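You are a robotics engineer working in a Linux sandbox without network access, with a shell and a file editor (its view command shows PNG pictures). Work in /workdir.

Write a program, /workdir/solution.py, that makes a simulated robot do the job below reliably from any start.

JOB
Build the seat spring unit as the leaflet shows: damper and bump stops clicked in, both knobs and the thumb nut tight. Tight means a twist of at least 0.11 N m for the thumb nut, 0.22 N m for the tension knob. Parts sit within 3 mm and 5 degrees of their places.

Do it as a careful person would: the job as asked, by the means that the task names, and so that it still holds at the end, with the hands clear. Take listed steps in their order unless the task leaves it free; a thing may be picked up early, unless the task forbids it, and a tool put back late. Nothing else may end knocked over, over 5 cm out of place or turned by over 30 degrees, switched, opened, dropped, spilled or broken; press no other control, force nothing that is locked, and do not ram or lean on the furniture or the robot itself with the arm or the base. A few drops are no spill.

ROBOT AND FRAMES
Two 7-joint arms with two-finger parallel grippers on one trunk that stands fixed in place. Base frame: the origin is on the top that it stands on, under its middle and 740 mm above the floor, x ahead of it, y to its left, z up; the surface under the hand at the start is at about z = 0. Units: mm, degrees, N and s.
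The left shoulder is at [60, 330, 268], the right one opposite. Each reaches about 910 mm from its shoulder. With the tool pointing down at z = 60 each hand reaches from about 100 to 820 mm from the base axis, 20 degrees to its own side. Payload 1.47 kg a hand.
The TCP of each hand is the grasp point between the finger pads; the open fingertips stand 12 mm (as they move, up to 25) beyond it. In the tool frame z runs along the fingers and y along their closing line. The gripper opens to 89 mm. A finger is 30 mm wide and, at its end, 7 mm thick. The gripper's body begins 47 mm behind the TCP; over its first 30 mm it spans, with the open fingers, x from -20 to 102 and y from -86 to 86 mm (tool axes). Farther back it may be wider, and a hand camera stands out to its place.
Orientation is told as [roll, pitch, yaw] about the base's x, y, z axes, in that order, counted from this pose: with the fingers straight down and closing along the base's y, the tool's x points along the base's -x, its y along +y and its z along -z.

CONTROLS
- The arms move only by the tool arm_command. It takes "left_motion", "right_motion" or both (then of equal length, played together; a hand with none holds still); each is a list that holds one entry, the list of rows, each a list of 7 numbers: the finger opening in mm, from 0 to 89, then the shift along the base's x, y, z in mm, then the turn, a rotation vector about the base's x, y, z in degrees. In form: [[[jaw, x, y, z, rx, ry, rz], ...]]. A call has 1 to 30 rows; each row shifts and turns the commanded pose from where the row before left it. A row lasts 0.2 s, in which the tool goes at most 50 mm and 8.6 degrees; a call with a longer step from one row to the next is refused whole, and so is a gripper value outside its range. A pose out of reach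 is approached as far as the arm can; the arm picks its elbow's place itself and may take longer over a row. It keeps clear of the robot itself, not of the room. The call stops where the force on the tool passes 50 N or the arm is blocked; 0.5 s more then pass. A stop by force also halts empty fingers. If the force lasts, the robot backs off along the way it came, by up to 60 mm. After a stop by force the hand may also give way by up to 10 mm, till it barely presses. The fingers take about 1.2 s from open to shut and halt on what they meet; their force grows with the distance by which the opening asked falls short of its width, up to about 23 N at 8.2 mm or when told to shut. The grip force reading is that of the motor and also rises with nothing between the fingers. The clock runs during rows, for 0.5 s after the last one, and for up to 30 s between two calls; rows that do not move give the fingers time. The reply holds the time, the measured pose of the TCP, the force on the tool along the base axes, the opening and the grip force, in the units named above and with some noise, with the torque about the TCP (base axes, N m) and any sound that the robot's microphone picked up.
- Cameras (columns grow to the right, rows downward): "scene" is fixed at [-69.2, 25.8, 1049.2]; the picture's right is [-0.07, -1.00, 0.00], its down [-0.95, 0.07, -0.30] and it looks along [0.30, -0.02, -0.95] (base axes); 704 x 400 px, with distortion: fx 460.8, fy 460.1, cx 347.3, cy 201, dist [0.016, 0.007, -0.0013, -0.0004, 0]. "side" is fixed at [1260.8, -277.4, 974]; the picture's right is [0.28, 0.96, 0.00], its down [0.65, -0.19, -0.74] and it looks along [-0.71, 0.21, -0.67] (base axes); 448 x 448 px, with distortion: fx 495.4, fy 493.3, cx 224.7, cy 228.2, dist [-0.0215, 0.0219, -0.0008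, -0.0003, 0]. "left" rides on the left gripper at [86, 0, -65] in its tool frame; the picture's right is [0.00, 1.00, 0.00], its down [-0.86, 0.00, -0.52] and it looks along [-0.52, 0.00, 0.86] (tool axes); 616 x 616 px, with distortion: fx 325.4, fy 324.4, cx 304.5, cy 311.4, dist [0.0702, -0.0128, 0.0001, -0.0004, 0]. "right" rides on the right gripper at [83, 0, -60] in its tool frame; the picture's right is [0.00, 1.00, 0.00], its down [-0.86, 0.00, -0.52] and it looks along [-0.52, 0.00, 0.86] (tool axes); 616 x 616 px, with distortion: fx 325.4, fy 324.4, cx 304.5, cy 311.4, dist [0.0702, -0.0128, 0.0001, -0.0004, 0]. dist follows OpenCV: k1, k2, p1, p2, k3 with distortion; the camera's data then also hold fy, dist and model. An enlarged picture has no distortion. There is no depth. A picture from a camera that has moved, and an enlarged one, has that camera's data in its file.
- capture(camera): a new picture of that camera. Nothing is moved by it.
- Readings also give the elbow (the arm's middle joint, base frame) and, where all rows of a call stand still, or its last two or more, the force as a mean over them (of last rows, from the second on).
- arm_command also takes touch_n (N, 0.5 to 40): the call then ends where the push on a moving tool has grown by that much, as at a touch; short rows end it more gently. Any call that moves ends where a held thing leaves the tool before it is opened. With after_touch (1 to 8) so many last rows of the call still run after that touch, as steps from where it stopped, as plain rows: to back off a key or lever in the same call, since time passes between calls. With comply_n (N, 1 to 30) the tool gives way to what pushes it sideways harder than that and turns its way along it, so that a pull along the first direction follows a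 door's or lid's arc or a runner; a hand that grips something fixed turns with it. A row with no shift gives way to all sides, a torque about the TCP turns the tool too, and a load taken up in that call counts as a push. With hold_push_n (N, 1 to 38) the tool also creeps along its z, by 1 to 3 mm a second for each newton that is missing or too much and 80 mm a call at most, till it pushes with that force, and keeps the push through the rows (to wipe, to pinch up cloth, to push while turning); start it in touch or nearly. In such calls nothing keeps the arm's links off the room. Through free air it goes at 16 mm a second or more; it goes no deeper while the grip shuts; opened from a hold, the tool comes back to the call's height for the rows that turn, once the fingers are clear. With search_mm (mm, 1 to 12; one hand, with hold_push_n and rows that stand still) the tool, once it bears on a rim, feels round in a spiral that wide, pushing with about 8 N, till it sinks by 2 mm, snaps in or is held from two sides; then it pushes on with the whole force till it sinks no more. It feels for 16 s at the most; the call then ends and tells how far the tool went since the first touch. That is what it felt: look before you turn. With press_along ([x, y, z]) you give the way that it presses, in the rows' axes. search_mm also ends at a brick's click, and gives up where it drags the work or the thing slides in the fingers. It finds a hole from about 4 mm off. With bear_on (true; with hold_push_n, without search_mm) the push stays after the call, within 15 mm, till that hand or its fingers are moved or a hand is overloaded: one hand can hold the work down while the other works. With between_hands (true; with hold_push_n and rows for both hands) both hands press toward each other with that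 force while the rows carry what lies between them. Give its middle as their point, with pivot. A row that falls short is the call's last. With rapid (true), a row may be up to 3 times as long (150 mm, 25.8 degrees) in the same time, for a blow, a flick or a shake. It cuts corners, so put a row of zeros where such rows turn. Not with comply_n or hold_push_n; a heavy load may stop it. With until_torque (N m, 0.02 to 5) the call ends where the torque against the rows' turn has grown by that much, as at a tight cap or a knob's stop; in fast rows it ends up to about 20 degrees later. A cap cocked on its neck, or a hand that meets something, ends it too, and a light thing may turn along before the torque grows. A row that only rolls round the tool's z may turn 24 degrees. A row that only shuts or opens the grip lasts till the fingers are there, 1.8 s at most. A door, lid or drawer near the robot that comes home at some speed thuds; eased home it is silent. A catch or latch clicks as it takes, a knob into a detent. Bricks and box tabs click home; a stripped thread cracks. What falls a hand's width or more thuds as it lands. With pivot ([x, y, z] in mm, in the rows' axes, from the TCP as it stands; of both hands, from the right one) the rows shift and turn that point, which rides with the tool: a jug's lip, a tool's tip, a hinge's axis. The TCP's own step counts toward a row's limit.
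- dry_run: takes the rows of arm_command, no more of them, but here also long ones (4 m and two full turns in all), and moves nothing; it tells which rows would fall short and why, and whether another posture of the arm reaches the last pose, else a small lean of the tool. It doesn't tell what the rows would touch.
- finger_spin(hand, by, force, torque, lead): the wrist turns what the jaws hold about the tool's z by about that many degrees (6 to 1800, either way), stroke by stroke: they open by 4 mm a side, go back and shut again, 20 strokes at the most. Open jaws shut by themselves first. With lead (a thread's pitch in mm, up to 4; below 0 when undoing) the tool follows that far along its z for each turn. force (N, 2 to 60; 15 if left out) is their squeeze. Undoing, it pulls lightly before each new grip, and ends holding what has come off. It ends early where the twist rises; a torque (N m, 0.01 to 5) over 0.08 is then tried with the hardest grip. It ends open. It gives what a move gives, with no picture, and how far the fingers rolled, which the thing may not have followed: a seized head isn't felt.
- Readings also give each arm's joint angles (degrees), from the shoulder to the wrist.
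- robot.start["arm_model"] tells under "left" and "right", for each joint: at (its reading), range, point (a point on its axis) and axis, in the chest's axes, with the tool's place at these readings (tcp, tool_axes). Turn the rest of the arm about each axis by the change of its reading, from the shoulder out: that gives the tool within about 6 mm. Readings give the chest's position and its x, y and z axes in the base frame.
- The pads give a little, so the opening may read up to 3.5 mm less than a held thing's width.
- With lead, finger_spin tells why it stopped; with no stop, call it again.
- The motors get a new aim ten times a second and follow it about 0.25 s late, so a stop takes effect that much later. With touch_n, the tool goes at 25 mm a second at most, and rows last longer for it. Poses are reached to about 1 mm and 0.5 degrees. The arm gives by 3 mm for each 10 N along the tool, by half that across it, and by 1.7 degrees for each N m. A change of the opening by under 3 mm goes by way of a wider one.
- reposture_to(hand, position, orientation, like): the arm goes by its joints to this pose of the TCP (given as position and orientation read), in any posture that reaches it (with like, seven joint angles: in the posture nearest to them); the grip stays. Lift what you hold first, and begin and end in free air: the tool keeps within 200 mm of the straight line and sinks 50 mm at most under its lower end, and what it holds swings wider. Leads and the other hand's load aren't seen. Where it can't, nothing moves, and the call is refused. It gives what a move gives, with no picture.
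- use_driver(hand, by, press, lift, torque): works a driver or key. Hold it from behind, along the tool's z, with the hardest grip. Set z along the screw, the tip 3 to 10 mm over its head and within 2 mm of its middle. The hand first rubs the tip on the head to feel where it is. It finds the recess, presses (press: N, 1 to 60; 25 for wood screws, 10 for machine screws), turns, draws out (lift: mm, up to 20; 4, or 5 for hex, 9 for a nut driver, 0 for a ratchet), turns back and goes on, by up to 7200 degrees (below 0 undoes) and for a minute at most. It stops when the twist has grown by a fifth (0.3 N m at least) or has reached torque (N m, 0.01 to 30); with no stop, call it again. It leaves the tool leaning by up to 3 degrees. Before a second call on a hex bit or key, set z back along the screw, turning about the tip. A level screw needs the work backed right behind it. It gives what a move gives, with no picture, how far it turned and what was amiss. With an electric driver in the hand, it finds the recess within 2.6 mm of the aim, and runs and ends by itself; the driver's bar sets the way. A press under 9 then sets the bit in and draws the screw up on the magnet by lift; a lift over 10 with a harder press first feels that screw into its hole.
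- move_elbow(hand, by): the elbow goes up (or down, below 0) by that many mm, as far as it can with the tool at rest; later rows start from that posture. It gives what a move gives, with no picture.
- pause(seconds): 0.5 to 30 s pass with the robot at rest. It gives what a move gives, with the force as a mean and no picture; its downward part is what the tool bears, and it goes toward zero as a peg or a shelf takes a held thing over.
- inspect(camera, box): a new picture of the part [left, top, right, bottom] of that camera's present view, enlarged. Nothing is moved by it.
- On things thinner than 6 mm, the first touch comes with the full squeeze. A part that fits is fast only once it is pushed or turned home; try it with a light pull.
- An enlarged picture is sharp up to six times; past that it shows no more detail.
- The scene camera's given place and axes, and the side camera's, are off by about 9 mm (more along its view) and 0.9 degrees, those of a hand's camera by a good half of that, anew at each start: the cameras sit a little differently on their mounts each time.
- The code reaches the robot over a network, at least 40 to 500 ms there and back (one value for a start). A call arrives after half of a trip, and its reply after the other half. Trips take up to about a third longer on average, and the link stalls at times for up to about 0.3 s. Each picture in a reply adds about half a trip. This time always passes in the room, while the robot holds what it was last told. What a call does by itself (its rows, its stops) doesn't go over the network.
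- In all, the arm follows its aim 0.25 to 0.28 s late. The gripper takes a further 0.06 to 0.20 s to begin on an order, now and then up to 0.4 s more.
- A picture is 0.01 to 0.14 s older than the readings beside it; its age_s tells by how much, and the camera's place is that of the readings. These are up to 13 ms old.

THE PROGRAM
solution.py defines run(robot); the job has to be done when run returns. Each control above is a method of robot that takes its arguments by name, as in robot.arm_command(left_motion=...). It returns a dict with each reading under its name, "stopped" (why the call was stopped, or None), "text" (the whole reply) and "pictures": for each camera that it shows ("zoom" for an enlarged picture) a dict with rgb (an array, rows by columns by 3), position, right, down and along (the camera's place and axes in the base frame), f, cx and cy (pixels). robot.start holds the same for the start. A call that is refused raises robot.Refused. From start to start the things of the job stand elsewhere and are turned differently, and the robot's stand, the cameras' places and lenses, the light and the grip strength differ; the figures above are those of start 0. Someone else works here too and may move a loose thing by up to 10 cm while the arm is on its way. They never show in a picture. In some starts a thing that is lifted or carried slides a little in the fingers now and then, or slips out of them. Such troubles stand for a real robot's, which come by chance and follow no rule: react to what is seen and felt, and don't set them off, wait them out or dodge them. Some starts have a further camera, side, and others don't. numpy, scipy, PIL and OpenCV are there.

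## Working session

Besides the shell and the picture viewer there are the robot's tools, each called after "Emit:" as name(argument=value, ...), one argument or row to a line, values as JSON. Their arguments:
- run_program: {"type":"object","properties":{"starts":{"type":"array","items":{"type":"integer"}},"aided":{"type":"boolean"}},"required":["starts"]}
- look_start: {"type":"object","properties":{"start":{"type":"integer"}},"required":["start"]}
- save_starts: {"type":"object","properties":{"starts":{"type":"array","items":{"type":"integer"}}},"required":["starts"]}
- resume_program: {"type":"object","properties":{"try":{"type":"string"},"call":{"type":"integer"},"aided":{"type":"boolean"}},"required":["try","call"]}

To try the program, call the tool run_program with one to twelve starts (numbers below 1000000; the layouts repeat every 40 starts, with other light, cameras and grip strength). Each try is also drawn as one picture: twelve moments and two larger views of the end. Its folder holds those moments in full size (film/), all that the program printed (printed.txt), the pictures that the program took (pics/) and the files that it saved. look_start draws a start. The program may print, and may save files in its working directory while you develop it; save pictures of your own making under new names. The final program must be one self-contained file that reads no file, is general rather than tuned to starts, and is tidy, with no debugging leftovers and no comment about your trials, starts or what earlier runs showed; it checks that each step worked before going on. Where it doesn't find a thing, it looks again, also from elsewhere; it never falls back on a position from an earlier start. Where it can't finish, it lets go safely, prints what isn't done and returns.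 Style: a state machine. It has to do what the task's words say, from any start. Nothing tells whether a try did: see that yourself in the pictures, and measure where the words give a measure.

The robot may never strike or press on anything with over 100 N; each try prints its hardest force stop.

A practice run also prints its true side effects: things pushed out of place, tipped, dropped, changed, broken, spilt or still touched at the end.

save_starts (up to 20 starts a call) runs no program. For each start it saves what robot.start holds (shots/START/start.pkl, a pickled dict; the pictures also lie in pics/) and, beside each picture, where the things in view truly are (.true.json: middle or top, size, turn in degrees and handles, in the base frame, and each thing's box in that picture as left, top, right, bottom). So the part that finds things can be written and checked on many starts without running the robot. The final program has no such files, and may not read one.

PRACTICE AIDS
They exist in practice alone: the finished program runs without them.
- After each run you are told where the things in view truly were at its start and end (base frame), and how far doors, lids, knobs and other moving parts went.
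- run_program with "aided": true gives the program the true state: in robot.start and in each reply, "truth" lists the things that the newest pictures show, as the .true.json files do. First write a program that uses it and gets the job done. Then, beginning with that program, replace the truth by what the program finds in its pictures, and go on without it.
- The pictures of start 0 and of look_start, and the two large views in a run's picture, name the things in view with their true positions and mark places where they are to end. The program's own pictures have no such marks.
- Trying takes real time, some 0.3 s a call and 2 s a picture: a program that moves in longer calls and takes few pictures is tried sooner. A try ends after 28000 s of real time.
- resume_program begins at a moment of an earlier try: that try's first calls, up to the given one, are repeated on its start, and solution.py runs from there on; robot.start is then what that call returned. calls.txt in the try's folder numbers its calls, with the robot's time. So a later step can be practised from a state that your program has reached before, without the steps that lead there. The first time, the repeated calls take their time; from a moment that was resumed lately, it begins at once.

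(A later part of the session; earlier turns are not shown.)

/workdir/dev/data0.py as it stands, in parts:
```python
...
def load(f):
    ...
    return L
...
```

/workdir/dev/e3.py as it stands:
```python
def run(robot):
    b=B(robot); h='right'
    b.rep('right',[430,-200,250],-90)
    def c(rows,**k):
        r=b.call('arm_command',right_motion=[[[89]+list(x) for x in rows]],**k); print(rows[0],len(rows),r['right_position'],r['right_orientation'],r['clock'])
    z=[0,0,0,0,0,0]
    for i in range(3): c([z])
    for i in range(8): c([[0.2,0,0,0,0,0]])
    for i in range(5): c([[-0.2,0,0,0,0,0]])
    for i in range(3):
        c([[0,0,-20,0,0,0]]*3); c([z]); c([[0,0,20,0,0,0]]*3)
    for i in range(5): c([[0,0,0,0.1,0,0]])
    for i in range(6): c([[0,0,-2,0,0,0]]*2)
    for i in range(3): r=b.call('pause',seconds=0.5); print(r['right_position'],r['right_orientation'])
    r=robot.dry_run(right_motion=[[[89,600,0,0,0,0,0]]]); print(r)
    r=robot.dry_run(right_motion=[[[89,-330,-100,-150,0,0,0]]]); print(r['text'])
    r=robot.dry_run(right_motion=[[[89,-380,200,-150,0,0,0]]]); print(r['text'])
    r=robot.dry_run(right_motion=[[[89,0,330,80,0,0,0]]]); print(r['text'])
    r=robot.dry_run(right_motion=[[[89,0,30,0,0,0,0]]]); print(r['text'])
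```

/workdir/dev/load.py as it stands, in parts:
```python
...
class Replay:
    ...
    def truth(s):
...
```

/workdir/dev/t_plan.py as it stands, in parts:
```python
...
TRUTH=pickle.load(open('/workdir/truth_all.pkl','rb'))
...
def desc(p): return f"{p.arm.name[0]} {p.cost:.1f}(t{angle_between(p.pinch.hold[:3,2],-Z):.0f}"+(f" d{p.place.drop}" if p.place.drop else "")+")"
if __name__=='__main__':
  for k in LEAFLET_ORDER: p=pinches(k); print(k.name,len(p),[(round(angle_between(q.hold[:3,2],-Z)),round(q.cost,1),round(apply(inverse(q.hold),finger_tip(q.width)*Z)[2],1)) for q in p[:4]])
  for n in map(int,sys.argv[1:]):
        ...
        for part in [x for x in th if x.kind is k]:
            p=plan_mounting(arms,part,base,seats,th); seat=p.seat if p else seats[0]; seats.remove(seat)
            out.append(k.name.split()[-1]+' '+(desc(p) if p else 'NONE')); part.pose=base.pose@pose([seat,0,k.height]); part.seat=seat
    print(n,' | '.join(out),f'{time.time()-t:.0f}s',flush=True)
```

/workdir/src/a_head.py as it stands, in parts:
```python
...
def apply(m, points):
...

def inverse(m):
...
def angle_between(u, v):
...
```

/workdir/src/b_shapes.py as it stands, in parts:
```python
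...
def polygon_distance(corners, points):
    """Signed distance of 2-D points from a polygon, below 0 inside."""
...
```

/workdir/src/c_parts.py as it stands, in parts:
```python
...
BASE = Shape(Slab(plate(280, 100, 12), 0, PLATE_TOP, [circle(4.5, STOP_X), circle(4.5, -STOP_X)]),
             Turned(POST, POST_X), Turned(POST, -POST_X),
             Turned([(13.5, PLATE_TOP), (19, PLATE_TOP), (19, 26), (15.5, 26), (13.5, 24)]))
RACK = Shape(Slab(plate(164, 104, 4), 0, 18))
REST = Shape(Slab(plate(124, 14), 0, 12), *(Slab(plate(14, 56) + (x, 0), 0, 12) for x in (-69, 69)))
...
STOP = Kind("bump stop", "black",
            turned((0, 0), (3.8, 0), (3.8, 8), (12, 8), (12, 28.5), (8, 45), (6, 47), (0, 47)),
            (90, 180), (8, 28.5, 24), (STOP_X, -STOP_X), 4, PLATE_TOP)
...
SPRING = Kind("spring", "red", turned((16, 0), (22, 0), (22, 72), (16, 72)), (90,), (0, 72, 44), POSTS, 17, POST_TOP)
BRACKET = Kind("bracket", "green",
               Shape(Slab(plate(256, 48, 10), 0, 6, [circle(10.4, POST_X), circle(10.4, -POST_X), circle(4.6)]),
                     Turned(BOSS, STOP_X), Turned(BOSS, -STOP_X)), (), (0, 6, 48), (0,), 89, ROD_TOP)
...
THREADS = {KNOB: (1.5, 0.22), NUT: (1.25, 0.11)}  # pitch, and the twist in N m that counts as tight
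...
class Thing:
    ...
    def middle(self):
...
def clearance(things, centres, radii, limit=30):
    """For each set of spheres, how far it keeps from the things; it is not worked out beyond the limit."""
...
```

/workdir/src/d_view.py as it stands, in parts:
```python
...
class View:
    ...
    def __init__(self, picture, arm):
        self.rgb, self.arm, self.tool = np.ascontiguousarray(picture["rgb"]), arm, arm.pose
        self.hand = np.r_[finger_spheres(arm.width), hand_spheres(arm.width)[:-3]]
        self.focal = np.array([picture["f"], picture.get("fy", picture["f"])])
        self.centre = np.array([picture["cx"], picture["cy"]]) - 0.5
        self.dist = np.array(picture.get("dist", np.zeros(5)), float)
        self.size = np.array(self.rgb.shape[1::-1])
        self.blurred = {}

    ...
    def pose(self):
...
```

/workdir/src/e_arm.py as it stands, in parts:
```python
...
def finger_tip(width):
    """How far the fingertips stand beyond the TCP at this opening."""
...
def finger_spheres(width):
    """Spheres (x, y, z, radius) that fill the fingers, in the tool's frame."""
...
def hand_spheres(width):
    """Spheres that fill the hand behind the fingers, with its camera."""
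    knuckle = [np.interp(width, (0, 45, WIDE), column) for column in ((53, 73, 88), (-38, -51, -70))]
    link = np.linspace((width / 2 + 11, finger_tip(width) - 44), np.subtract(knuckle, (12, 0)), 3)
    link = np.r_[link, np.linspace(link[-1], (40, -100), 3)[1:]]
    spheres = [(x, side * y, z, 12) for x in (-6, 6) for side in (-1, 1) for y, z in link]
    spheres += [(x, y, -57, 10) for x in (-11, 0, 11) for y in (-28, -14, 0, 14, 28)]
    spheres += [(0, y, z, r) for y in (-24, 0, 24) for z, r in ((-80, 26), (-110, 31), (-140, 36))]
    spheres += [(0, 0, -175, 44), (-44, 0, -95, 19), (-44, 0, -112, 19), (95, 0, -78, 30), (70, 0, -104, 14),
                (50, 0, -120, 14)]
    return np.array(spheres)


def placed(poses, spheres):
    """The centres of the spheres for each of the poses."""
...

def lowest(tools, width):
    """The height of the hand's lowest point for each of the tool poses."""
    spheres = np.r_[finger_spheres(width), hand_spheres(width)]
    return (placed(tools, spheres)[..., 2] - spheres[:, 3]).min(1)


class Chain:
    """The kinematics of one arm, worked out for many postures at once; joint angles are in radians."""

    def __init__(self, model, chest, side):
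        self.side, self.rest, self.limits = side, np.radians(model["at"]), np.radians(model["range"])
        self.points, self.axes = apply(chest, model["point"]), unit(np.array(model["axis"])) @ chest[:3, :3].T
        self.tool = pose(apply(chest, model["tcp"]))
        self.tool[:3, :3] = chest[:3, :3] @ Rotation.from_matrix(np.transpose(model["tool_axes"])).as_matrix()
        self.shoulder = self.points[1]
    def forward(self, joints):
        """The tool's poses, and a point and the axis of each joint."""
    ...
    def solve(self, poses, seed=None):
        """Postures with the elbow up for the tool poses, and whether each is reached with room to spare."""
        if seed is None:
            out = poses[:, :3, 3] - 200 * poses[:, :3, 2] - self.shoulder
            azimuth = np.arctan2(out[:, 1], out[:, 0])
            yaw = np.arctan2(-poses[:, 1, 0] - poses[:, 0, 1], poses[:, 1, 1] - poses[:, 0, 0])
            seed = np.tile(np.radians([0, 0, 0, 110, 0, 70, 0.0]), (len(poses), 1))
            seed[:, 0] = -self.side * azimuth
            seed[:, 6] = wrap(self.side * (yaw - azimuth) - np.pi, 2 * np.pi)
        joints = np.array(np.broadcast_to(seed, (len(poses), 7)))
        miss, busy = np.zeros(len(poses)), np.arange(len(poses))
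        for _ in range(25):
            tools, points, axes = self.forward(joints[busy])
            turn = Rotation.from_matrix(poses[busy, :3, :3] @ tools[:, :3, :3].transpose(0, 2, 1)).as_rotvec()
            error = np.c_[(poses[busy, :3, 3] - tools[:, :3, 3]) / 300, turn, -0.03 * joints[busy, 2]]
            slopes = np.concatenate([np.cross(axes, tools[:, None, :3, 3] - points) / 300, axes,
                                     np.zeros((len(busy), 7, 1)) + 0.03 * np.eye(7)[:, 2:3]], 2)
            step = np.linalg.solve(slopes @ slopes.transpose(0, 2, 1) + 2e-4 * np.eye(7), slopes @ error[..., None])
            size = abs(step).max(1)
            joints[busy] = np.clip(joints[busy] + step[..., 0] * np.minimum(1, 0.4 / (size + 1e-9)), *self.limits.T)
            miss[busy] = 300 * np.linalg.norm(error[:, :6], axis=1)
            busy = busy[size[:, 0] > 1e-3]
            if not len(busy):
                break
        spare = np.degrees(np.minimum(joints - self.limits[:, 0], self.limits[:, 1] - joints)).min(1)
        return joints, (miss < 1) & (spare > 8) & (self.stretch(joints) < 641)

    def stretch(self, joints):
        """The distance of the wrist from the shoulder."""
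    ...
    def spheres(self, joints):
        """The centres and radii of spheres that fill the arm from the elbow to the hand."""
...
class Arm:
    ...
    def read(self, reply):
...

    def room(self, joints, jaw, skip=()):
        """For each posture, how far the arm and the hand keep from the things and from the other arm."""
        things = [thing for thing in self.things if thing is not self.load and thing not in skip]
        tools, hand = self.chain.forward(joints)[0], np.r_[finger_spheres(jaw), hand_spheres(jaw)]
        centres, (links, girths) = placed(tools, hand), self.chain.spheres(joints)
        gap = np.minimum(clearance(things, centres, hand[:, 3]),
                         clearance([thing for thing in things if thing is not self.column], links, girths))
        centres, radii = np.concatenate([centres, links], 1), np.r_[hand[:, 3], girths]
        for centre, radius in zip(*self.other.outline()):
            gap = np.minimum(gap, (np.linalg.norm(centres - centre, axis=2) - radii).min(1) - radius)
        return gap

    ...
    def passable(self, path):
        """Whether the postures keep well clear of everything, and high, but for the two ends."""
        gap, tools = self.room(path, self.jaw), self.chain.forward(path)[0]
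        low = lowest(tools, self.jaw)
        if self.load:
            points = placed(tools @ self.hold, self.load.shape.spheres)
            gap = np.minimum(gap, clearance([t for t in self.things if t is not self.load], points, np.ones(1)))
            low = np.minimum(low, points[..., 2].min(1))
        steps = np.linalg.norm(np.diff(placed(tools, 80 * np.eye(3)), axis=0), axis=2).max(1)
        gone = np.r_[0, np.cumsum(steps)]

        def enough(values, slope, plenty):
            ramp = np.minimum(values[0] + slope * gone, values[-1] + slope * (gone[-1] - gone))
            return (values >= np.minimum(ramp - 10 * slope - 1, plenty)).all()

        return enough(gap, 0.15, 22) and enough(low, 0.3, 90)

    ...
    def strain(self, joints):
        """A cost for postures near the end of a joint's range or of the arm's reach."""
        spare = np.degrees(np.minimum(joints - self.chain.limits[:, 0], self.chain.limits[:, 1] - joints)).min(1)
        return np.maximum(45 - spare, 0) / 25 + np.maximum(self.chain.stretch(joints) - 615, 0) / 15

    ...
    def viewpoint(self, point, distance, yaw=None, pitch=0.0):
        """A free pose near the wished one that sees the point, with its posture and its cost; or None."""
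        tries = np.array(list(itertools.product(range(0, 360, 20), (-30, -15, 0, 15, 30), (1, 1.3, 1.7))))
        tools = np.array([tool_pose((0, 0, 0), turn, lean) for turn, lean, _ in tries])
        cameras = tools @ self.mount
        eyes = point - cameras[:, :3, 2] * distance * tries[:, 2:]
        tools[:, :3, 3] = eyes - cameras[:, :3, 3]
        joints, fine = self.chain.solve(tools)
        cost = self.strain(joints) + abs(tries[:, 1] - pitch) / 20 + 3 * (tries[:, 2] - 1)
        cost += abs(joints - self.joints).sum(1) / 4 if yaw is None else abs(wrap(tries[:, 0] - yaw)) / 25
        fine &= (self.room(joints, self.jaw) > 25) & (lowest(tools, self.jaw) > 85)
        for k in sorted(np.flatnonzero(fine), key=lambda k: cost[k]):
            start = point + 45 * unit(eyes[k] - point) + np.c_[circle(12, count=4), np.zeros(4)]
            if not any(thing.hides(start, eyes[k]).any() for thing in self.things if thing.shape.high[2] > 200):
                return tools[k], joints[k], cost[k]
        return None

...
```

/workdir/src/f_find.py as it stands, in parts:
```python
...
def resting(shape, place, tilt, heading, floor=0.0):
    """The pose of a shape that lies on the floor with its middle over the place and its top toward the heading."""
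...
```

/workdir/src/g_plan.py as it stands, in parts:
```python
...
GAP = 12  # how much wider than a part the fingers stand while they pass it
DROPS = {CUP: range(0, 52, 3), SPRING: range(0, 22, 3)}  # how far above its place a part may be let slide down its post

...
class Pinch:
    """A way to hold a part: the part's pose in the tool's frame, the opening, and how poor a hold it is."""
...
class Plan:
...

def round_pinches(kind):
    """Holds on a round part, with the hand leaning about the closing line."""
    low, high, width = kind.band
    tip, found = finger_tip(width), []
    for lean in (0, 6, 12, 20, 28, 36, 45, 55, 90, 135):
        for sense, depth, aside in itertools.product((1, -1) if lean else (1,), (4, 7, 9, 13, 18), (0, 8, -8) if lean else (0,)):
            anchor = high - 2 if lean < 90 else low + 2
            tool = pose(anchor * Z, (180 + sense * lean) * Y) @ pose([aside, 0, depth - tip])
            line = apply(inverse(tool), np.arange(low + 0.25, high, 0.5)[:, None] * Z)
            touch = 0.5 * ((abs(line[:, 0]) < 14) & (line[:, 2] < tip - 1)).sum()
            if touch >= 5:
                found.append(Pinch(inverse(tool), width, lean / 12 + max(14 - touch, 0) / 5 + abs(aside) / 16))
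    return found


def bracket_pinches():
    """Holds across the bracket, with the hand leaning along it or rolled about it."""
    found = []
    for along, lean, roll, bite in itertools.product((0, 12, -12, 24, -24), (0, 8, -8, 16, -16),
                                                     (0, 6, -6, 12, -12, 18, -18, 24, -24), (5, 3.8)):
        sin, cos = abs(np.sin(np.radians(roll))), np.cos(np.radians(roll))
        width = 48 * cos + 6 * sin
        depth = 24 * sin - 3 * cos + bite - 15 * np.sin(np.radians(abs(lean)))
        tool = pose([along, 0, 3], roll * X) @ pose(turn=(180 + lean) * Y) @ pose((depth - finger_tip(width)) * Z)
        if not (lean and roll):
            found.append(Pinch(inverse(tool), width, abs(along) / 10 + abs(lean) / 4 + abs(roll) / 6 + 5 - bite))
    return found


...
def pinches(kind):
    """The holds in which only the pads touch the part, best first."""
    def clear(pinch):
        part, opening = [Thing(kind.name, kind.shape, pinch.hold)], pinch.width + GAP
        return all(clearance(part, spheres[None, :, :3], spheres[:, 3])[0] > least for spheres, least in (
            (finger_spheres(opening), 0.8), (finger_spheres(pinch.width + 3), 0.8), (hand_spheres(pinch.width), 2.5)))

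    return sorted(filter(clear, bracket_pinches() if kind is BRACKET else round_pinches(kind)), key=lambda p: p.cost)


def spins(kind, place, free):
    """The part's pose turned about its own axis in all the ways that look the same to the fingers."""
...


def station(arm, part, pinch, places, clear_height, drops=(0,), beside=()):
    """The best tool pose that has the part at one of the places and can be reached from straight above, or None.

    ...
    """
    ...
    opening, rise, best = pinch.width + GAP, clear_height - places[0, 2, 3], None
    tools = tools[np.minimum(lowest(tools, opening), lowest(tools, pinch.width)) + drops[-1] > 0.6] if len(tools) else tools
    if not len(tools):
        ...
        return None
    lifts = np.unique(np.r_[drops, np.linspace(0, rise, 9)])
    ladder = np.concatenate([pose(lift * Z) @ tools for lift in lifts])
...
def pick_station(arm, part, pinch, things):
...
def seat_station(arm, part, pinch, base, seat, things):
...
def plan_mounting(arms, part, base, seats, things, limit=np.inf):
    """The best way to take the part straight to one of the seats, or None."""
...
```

```bash
cd /workdir && python - <<'EOF'
p='src/e_arm.py'; s=open(p).read()
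s=s.replace('''    """Spheres that fill the hand behind the fingers, with its camera."""''','''    """Spheres that fill the hand behind the fingers."""''')
s=s.replace('''(-44, 0, -112, 19), (95, 0, -78, 30), (70, 0, -104, 14),
                (50, 0, -120, 14)]''','''(-44, 0, -112, 19)]''')
old=s[s.index('def lowest(tools'):s.index('class Chain:')]
s=s.replace(old,'')
s=s.replace('''    def room(self''','''    def hand(self, jaw):
        """Spheres that fill the whole hand with its camera."""
        camera = apply(self.mount, -13 * Z)
        stalk = np.c_[np.linspace(camera, (36, 0, -128), 4), (23, 14, 14, 14)]
        return np.r_[finger_spheres(jaw), hand_spheres(jaw), stalk]

    def lowest(self, tools, jaw):
        """The height of the hand's lowest point for each of the tool poses."""
        hand = self.hand(jaw)
        return (placed(tools, hand)[..., 2] - hand[:, 3]).min(1)

    def room(self''')
s=s.replace("self.chain.forward(joints)[0], np.r_[finger_spheres(jaw), hand_spheres(jaw)]","self.chain.forward(joints)[0], self.hand(jaw)")
s=s.replace("low = lowest(","low = self.lowest(").replace("(lowest(tools, self.jaw)","(self.lowest(tools, self.jaw)")
s=s.replace('''        spare = np.degrees(np.minimum(joints - self.limits[:, 0], self.limits[:, 1] - joints)).min(1)
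        return joints, (miss < 1) & (spare > 8) & (self.stretch(joints) < 641)
''','''        return joints, (miss < 1) & (self.spare(joints) > 8) & (self.stretch(joints) < 647.5)

    def spare(self, joints):
        """How many degrees the nearest joint is from the end of its range; those of the elbow count double."""
        return np.degrees(np.minimum(joints - self.limits[:, 0], self.limits[:, 1] - joints) * [1, 1, 1, 2, 1, 1, 1]).min(1)
''')
s=s.replace('''        spare = np.degrees(np.minimum(joints - self.chain.limits[:, 0], self.chain.limits[:, 1] - joints)).min(1)
        return np.maximum(45 - spare, 0) / 25 +''','''        return np.maximum(40 - self.chain.spare(joints), 0) / 20 +''')
open(p,'w').write(s)
p='src/d_view.py'; s=open(p).read(); s=s.replace("hand_spheres(arm.width)[:-3]","hand_spheres(arm.width)"); open(p,'w').write(s)
p='src/g_plan.py'; s=open(p).read()
old=s[s.index('def round_pinches'):s.index('def bracket_pinches')]
new='''def only_pads_touch(kind, pinch):
    part = [Thing(kind.name, kind.shape, pinch.hold)]
    return all(clearance(part, spheres[None, :, :3], spheres[:, 3])[0] > least for spheres, least in (
        (finger_spheres(pinch.width + GAP), 0.8), (finger_spheres(pinch.width + 3), 0.8), (hand_spheres(pinch.width), 2.5)))


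def round_pinches(kind, lean):
    """A deep and a shallow hold on a round part, with the hand leaning so far about the closing line."""
    low, high, width = kind.band
    tip, found, kept = finger_tip(width), [], []
    for depth, aside in itertools.product((2, 4, 6, 8, 10, 13, 16), (0, 8, -8) if lean else (0,)):
        tool = pose((high - 2 if abs(lean) < 90 else low + 2) * Z, (180 + lean) * Y) @ pose([aside, 0, depth - tip])
        line = apply(inverse(tool), np.arange(low + 0.25, high, 0.5)[:, None] * Z)
        touch = 0.5 * ((abs(line[:, 0]) < 14) & (line[:, 2] < tip - 1)).sum()
        corner = apply(tool, [(15, 0, tip), (-15, 0, tip)])[:, 2].min()
        pinch = Pinch(inverse(tool), width, abs(lean) / 12 + max(14 - touch, 0) / 5 + abs(aside) / 16)
        if touch >= 5 and (corner > max(low - 3 * (kind in THREADS), 1.5) or abs(lean) > 40) and only_pads_touch(kind, pinch):
            found.append((pinch.cost, -corner, pinch))
    for _, depth, pinch in sorted(found, key=lambda entry: entry[:2]):
        if not kept or -depth > kept[-1][0] + 3:
            kept.append((-depth, pinch))
    return [pinch for _, pinch in kept[:2]]


'''
s=s.replace(old,new)
old=s[s.index('    def clear(pinch):'):s.index('def spins(')]
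new='''    if kind is BRACKET:
        found = [pinch for pinch in bracket_pinches() if only_pads_touch(kind, pinch)]
    else:
        leans = [0] + [sense * lean for lean in (8, 16, 25, 35, 45, 55, 90, 135) for sense in (1, -1)]
        found = [pinch for lean in leans for pinch in round_pinches(kind, lean)]
    return sorted(found, key=lambda pinch: pinch.cost)


'''
s=s.replace(old,new).replace('"""The holds in which only the pads touch the part, best first."""','"""The holds on this kind of part, best first."""')
s=s.replace("np.minimum(lowest(tools, opening), lowest(tools, pinch.width))","np.minimum(arm.lowest(tools, opening), arm.lowest(tools, pinch.width))")
s=s.replace("range(0, 52, 3), SPRING: range(0, 22, 3)}","(0, 12, 24, 30, 36, 42, 48), SPRING: (0, 10, 20)}").replace("np.linspace(0, rise, 9)","rise * np.array([0, 0.1, 0.22, 0.36, 0.55, 0.75, 1])")
s+='''
def free_spots(things):
    """Places on the table between the things, with how far each is from the nearest of them."""
    loose = [thing for thing in things if thing.kind or thing.shape in (BASE, RACK, REST)]
    inside = cv2.convexHull(np.float32([thing.middle[:2] for thing in loose]))[:, 0].astype(float)
    points = GRID[::10, ::10].reshape(-1, 2)
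    points = np.c_[points, np.full(len(points), 10)][polygon_distance(inside, points) < 0]
    gaps = np.min([clearance(things, points[:, None] + height * Z, np.zeros(1), 90) for height in (0, 80, 160)], 0)
    return points[gaps > 40], gaps[gaps > 40]


def plan_relay(arms, part, base, seats, things):
    """The best way to set the part down where, and how, it can be taken for mounting; or None."""
    kind, tilt, best = part.kind, angle_between(part.pose[:3, 2], Z), None
    spots, gaps = free_spots([thing for thing in things if thing is not part])
    upright = pinches(kind)[0]
    takers = [arm for arm in arms if any(seat_station(arm, part, upright, base, seat, things) for seat in seats)] or arms

    def awkward(arm):
        return np.maximum(abs(np.linalg.norm((spots - arm.chain.shoulder)[:, :2], axis=1) - 450) - 130, 0) / 30

    ways = [(0, 3.0 * (kind is STOP))] + [(90, 3.0)] * (tilt > 60)
    for pinch, arm in itertools.product(pinches(kind), arms):
        if best and pinch.cost + 1.5 > best.cost:
            break
        pick = pick_station(arm, part, pinch, things)
        costs = np.min([awkward(taker) for taker in takers], 0) + awkward(arm) / 3 + (90 - gaps) / 20
        costs += np.linalg.norm(spots - part.middle, axis=1) / 500
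        for k, (end_tilt, extra) in itertools.product(np.argsort(costs)[:3] if pick else (), ways):
            headings = range(0, 360, 30) if end_tilt else (0,)
            places = np.concatenate([spins(kind, resting(kind.shape, spots[k], end_tilt, h), True) for h in headings])
            place = station(arm, part, pinch, places, 100 + places[0, 2, 3])
            if place:
                place.cost += costs[k] + extra
                if not best or Plan(arm, pinch, pick, place, None).cost < best.cost:
                    best = Plan(arm, pinch, pick, place, None)
    return best


def make_plan(arms, part, base, seats, things):
    direct = plan_mounting(arms, part, base, seats, things)
    if direct and direct.cost < 8:
        return direct
    relay = plan_relay(arms, part, base, seats, things)
    return relay if relay and (not direct or relay.cost + 4 < direct.cost) else direct

'''
open(p,'w').write(s)
p='dev/t_plan.py'; s=open(p).read()
s=s.replace('''            p=plan_mounting(arms,part,base,seats,th); seat=p.seat if p else seats[0]; seats.remove(seat)
            out.append(k.name.split()[-1]+' '+(desc(p) if p else 'NONE')); part''','''            d=''
            for i in range(3):
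                p=make_plan(arms,part,base,seats,th); d+=' '+(desc(p) if p else 'NONE')
                if not p or p.seat is not None: break
                part.pose=p.place.tool@p.pinch.hold; d+=' >'
            seat=p.seat if p and p.seat is not None else seats[0]; seats.remove(seat)
            if not p or p.cost>5.5 or '>' in d: out.append(k.name.split()[-1]+d)
            part''').replace("round(q.cost,1),round(apply(inverse(q.hold),finger_tip(q.width)*Z)[2],1))","round(float(q.cost),1),round(float(apply(inverse(q.hold),finger_tip(q.width)*Z)[2]),1))")
open(p,'w').write(s)
EOF
python - <<'EOF'
import sys; sys.path.insert(0,'/workdir/dev')
from load import *
E={}
for n in range(40,52): E[n-40]=[t for t in Replay(f'007_start{n}').truth()]
import json
for n in range(40):
    for f in glob.glob(f'/workdir/shots/{n}/pics/*.true.json'):
        j=json.load(open(f)); E.setdefault(n,[]).extend(j if isinstance(j,list) else j.get('things',[]))
    E[n]=list({t['name']:t for t in E[n]}.values())
pickle.dump(E,open('/workdir/extra.pkl','wb')); print([n for n in E if 'leaflet' not in [t['name'] for t in E[n]+TRUTH[n]]])
EOF
export OMP_NUM_THREADS=1; timeout 560 python dev/t_plan.py $(seq 0 19) > /tmp/a.txt & timeout 560 python dev/t_plan.py $(seq 20 39) > /tmp/b.txt; wait; cat /tmp/a.txt; tail -n +10 /tmp/b.txt
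```

```text
[12, 13, 14, 16, 17, 18, 22, 23, 24, 26, 27, 31, 32, 33, 34, 36, 38]
damper 34 [(0, 1.0, 42.0), (8, 1.3, 40.1), (8, 1.3, 40.1), (0, 1.8, 46.0)]
bump stop 34 [(0, 0.0, 13.5), (8, 0.7, 13.6), (8, 0.7, 13.6), (0, 1.0, 18.5)]
spring cup 15 [(0, 1.4, 8.0), (8, 2.1, 8.1), (8, 2.1, 8.1), (8, 3.0, 11.2)]
spring 34 [(0, 0.0, 57.0), (8, 0.7, 57.1), (8, 0.7, 57.1), (0, 1.0, 62.0)]
bracket 130 [(0, 0.0, 1.0), (6, 1.0, -1.5), (6, 1.0, -1.5), (0, 1.2, 2.2)]
guide bush 34 [(0, 0.6, 14.5), (0, 1.4, 18.5), (8, 1.7, 16.6), (8, 1.7, 16.6)]
tension knob 34 [(0, 0.8, 9.0), (0, 1.4, 13.0), (8, 1.7, 11.1), (8, 1.7, 11.1)]
rubber buffer 21 [(0, 1.8, 4.0), (8, 3.0, 5.2), (8, 3.0, 5.2), (16, 3.6, 6.4)]
thumb nut 34 [(0, 0.6, 5.0), (8, 1.3, 5.1), (8, 1.3, 5.1), (0, 1.4, 9.0)]
0 stop r 12.9(t90) > r 11.4(t90) > r 11.4(t90) > | bracket NONE | knob r 5.1(t8) > l 1.6(t0) 15s
1 knob r 8.7(t35) > r 1.7(t0) 16s
2  9s
3  6s
4 stop NONE 13s
5 knob l 4.7(t16) > l 1.6(t0) 8s
6 nut NONE 16s
7 spring NONE | knob l 2.3(t0) > l 2.0(t0) > l 2.0(t0) > 14s
8 knob l 5.2(t8) > l 1.6(t0) 11s
9 knob r 4.7(t8) > r 1.6(t0) 8s
10 knob l 10.0(t55) > l 1.6(t0) 13s
11 stop r 8.9(t45) | knob r 4.7(t16) > r 1.6(t0) 11s
12 cup l 6.4(t35) | cup l 7.6(t45) | knob l 1.9(t0) > l 1.6(t0) > l 1.6(t0) > 9s
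13  7s
14  6s
15 knob NONE 9s
16  6s
17 bracket r 11.3(t16) 12s
18 buffer r 6.2(t16) | nut r 5.6(t25) > r 1.4(t0) 11s
19 nut NONE 6s
20 stop r 6.2(t45) | bush NONE 13s
21 knob l 3.9(t8) > l 1.6(t0) 13s
22  9s
23  9s
24  7s
25 knob r 6.3(t25) > l 1.6(t0) 11s
26  9s
27  7s
28 bush r 12.6(t90) > l 11.7(t90) > l 11.7(t90) > 10s
29  8s
30  10s
31 nut NONE 13s
32 nut NONE 17s
33 stop l 6.3(t45) 13s
34 stop r 6.2(t45) | bush r 6.5(t45) 12s
35 knob l 4.9(t8) > l 1.6(t0) 15s
36 knob l 11.0(t45) > l 1.6(t0) 10s
37 bracket r 7.4(t12) 7s
38 stop l 6.2(t45) 11s
39 cup r 5.5(t35) | knob l 3.0(t0) > r 1.6(t0) 8s
```

```bash
cd /workdir; ls -la src dev; wc -l src/*.py
```

```text
dev:
total 108
drwxr-xr-x 2 agent agent 4096 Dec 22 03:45 .
drwxr-xr-x 9 agent agent 4096 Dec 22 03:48 ..
-rw-r--r-- 1 agent agent 3198 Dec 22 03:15 ba.py
-rwxr-xr-x 1 agent agent  220 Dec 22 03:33 build.sh
-rw-r--r-- 1 agent agent  812 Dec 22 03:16 data0.py
-rw-r--r-- 1 agent agent 5277 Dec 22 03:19 dims.py
-rw-r--r-- 1 agent agent 1447 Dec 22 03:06 e1.py
-rw-r--r-- 1 agent agent 1537 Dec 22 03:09 e2.py
-rw-r--r-- 1 agent agent 1058 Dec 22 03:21 e3.py
-rw-r--r-- 1 agent agent 1037 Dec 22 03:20 e_cal.py
-rw-r--r-- 1 agent agent  542 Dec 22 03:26 e_fing.py
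-rw-r--r-- 1 agent agent 1323 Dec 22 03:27 e_leaf.py
-rw-r--r-- 1 agent agent 1221 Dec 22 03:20 e_off.py
-rw-r--r-- 1 agent agent 1490 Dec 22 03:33 fake.py
-rw-r--r-- 1 agent agent 1509 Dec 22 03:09 kin.py
-rw-r--r-- 1 agent agent 3391 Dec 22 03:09 lib0.py
-rw-r--r-- 1 agent agent 2723 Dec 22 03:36 load.py
-rw-r--r-- 1 agent agent  801 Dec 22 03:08 mont.py
-rw-r--r-- 1 agent agent 1130 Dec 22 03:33 rec.py
-rw-r--r-- 1 agent agent 1645 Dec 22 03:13 rect.py
-rw-r--r-- 1 agent agent  937 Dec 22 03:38 t_base.py
-rw-r--r-- 1 agent agent 1127 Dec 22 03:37 t_col.py
-rw-r--r-- 1 agent agent 1997 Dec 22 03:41 t_parts.py
-rw-r--r-- 1 agent agent 2733 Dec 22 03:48 t_plan.py
-rw-r--r-- 1 agent agent 1584 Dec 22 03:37 t_wb.py
-rw-r--r-- 1 agent agent  725 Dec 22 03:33 x_survey.py

src:
total 80
drwxr-xr-x 2 agent agent  4096 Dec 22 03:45 .
drwxr-xr-x 9 agent agent  4096 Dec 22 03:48 ..
-rw-r--r-- 1 agent agent  1720 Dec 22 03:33 a_head.py
-rw-r--r-- 1 agent agent  7936 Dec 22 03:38 b_shapes.py
-rw-r--r-- 1 agent agent  4873 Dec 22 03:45 c_parts.py
-rw-r--r-- 1 agent agent 10272 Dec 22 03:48 d_view.py
-rw-r--r-- 1 agent agent 16242 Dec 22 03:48 e_arm.py
-rw-r--r-- 1 agent agent 11302 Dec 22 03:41 f_find.py
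-rw-r--r-- 1 agent agent  9762 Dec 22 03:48 g_plan.py
   69 src/a_head.py
  151 src/b_shapes.py
   92 src/c_parts.py
  201 src/d_view.py
  299 src/e_arm.py
  214 src/f_find.py
  199 src/g_plan.py
 1225 total
```

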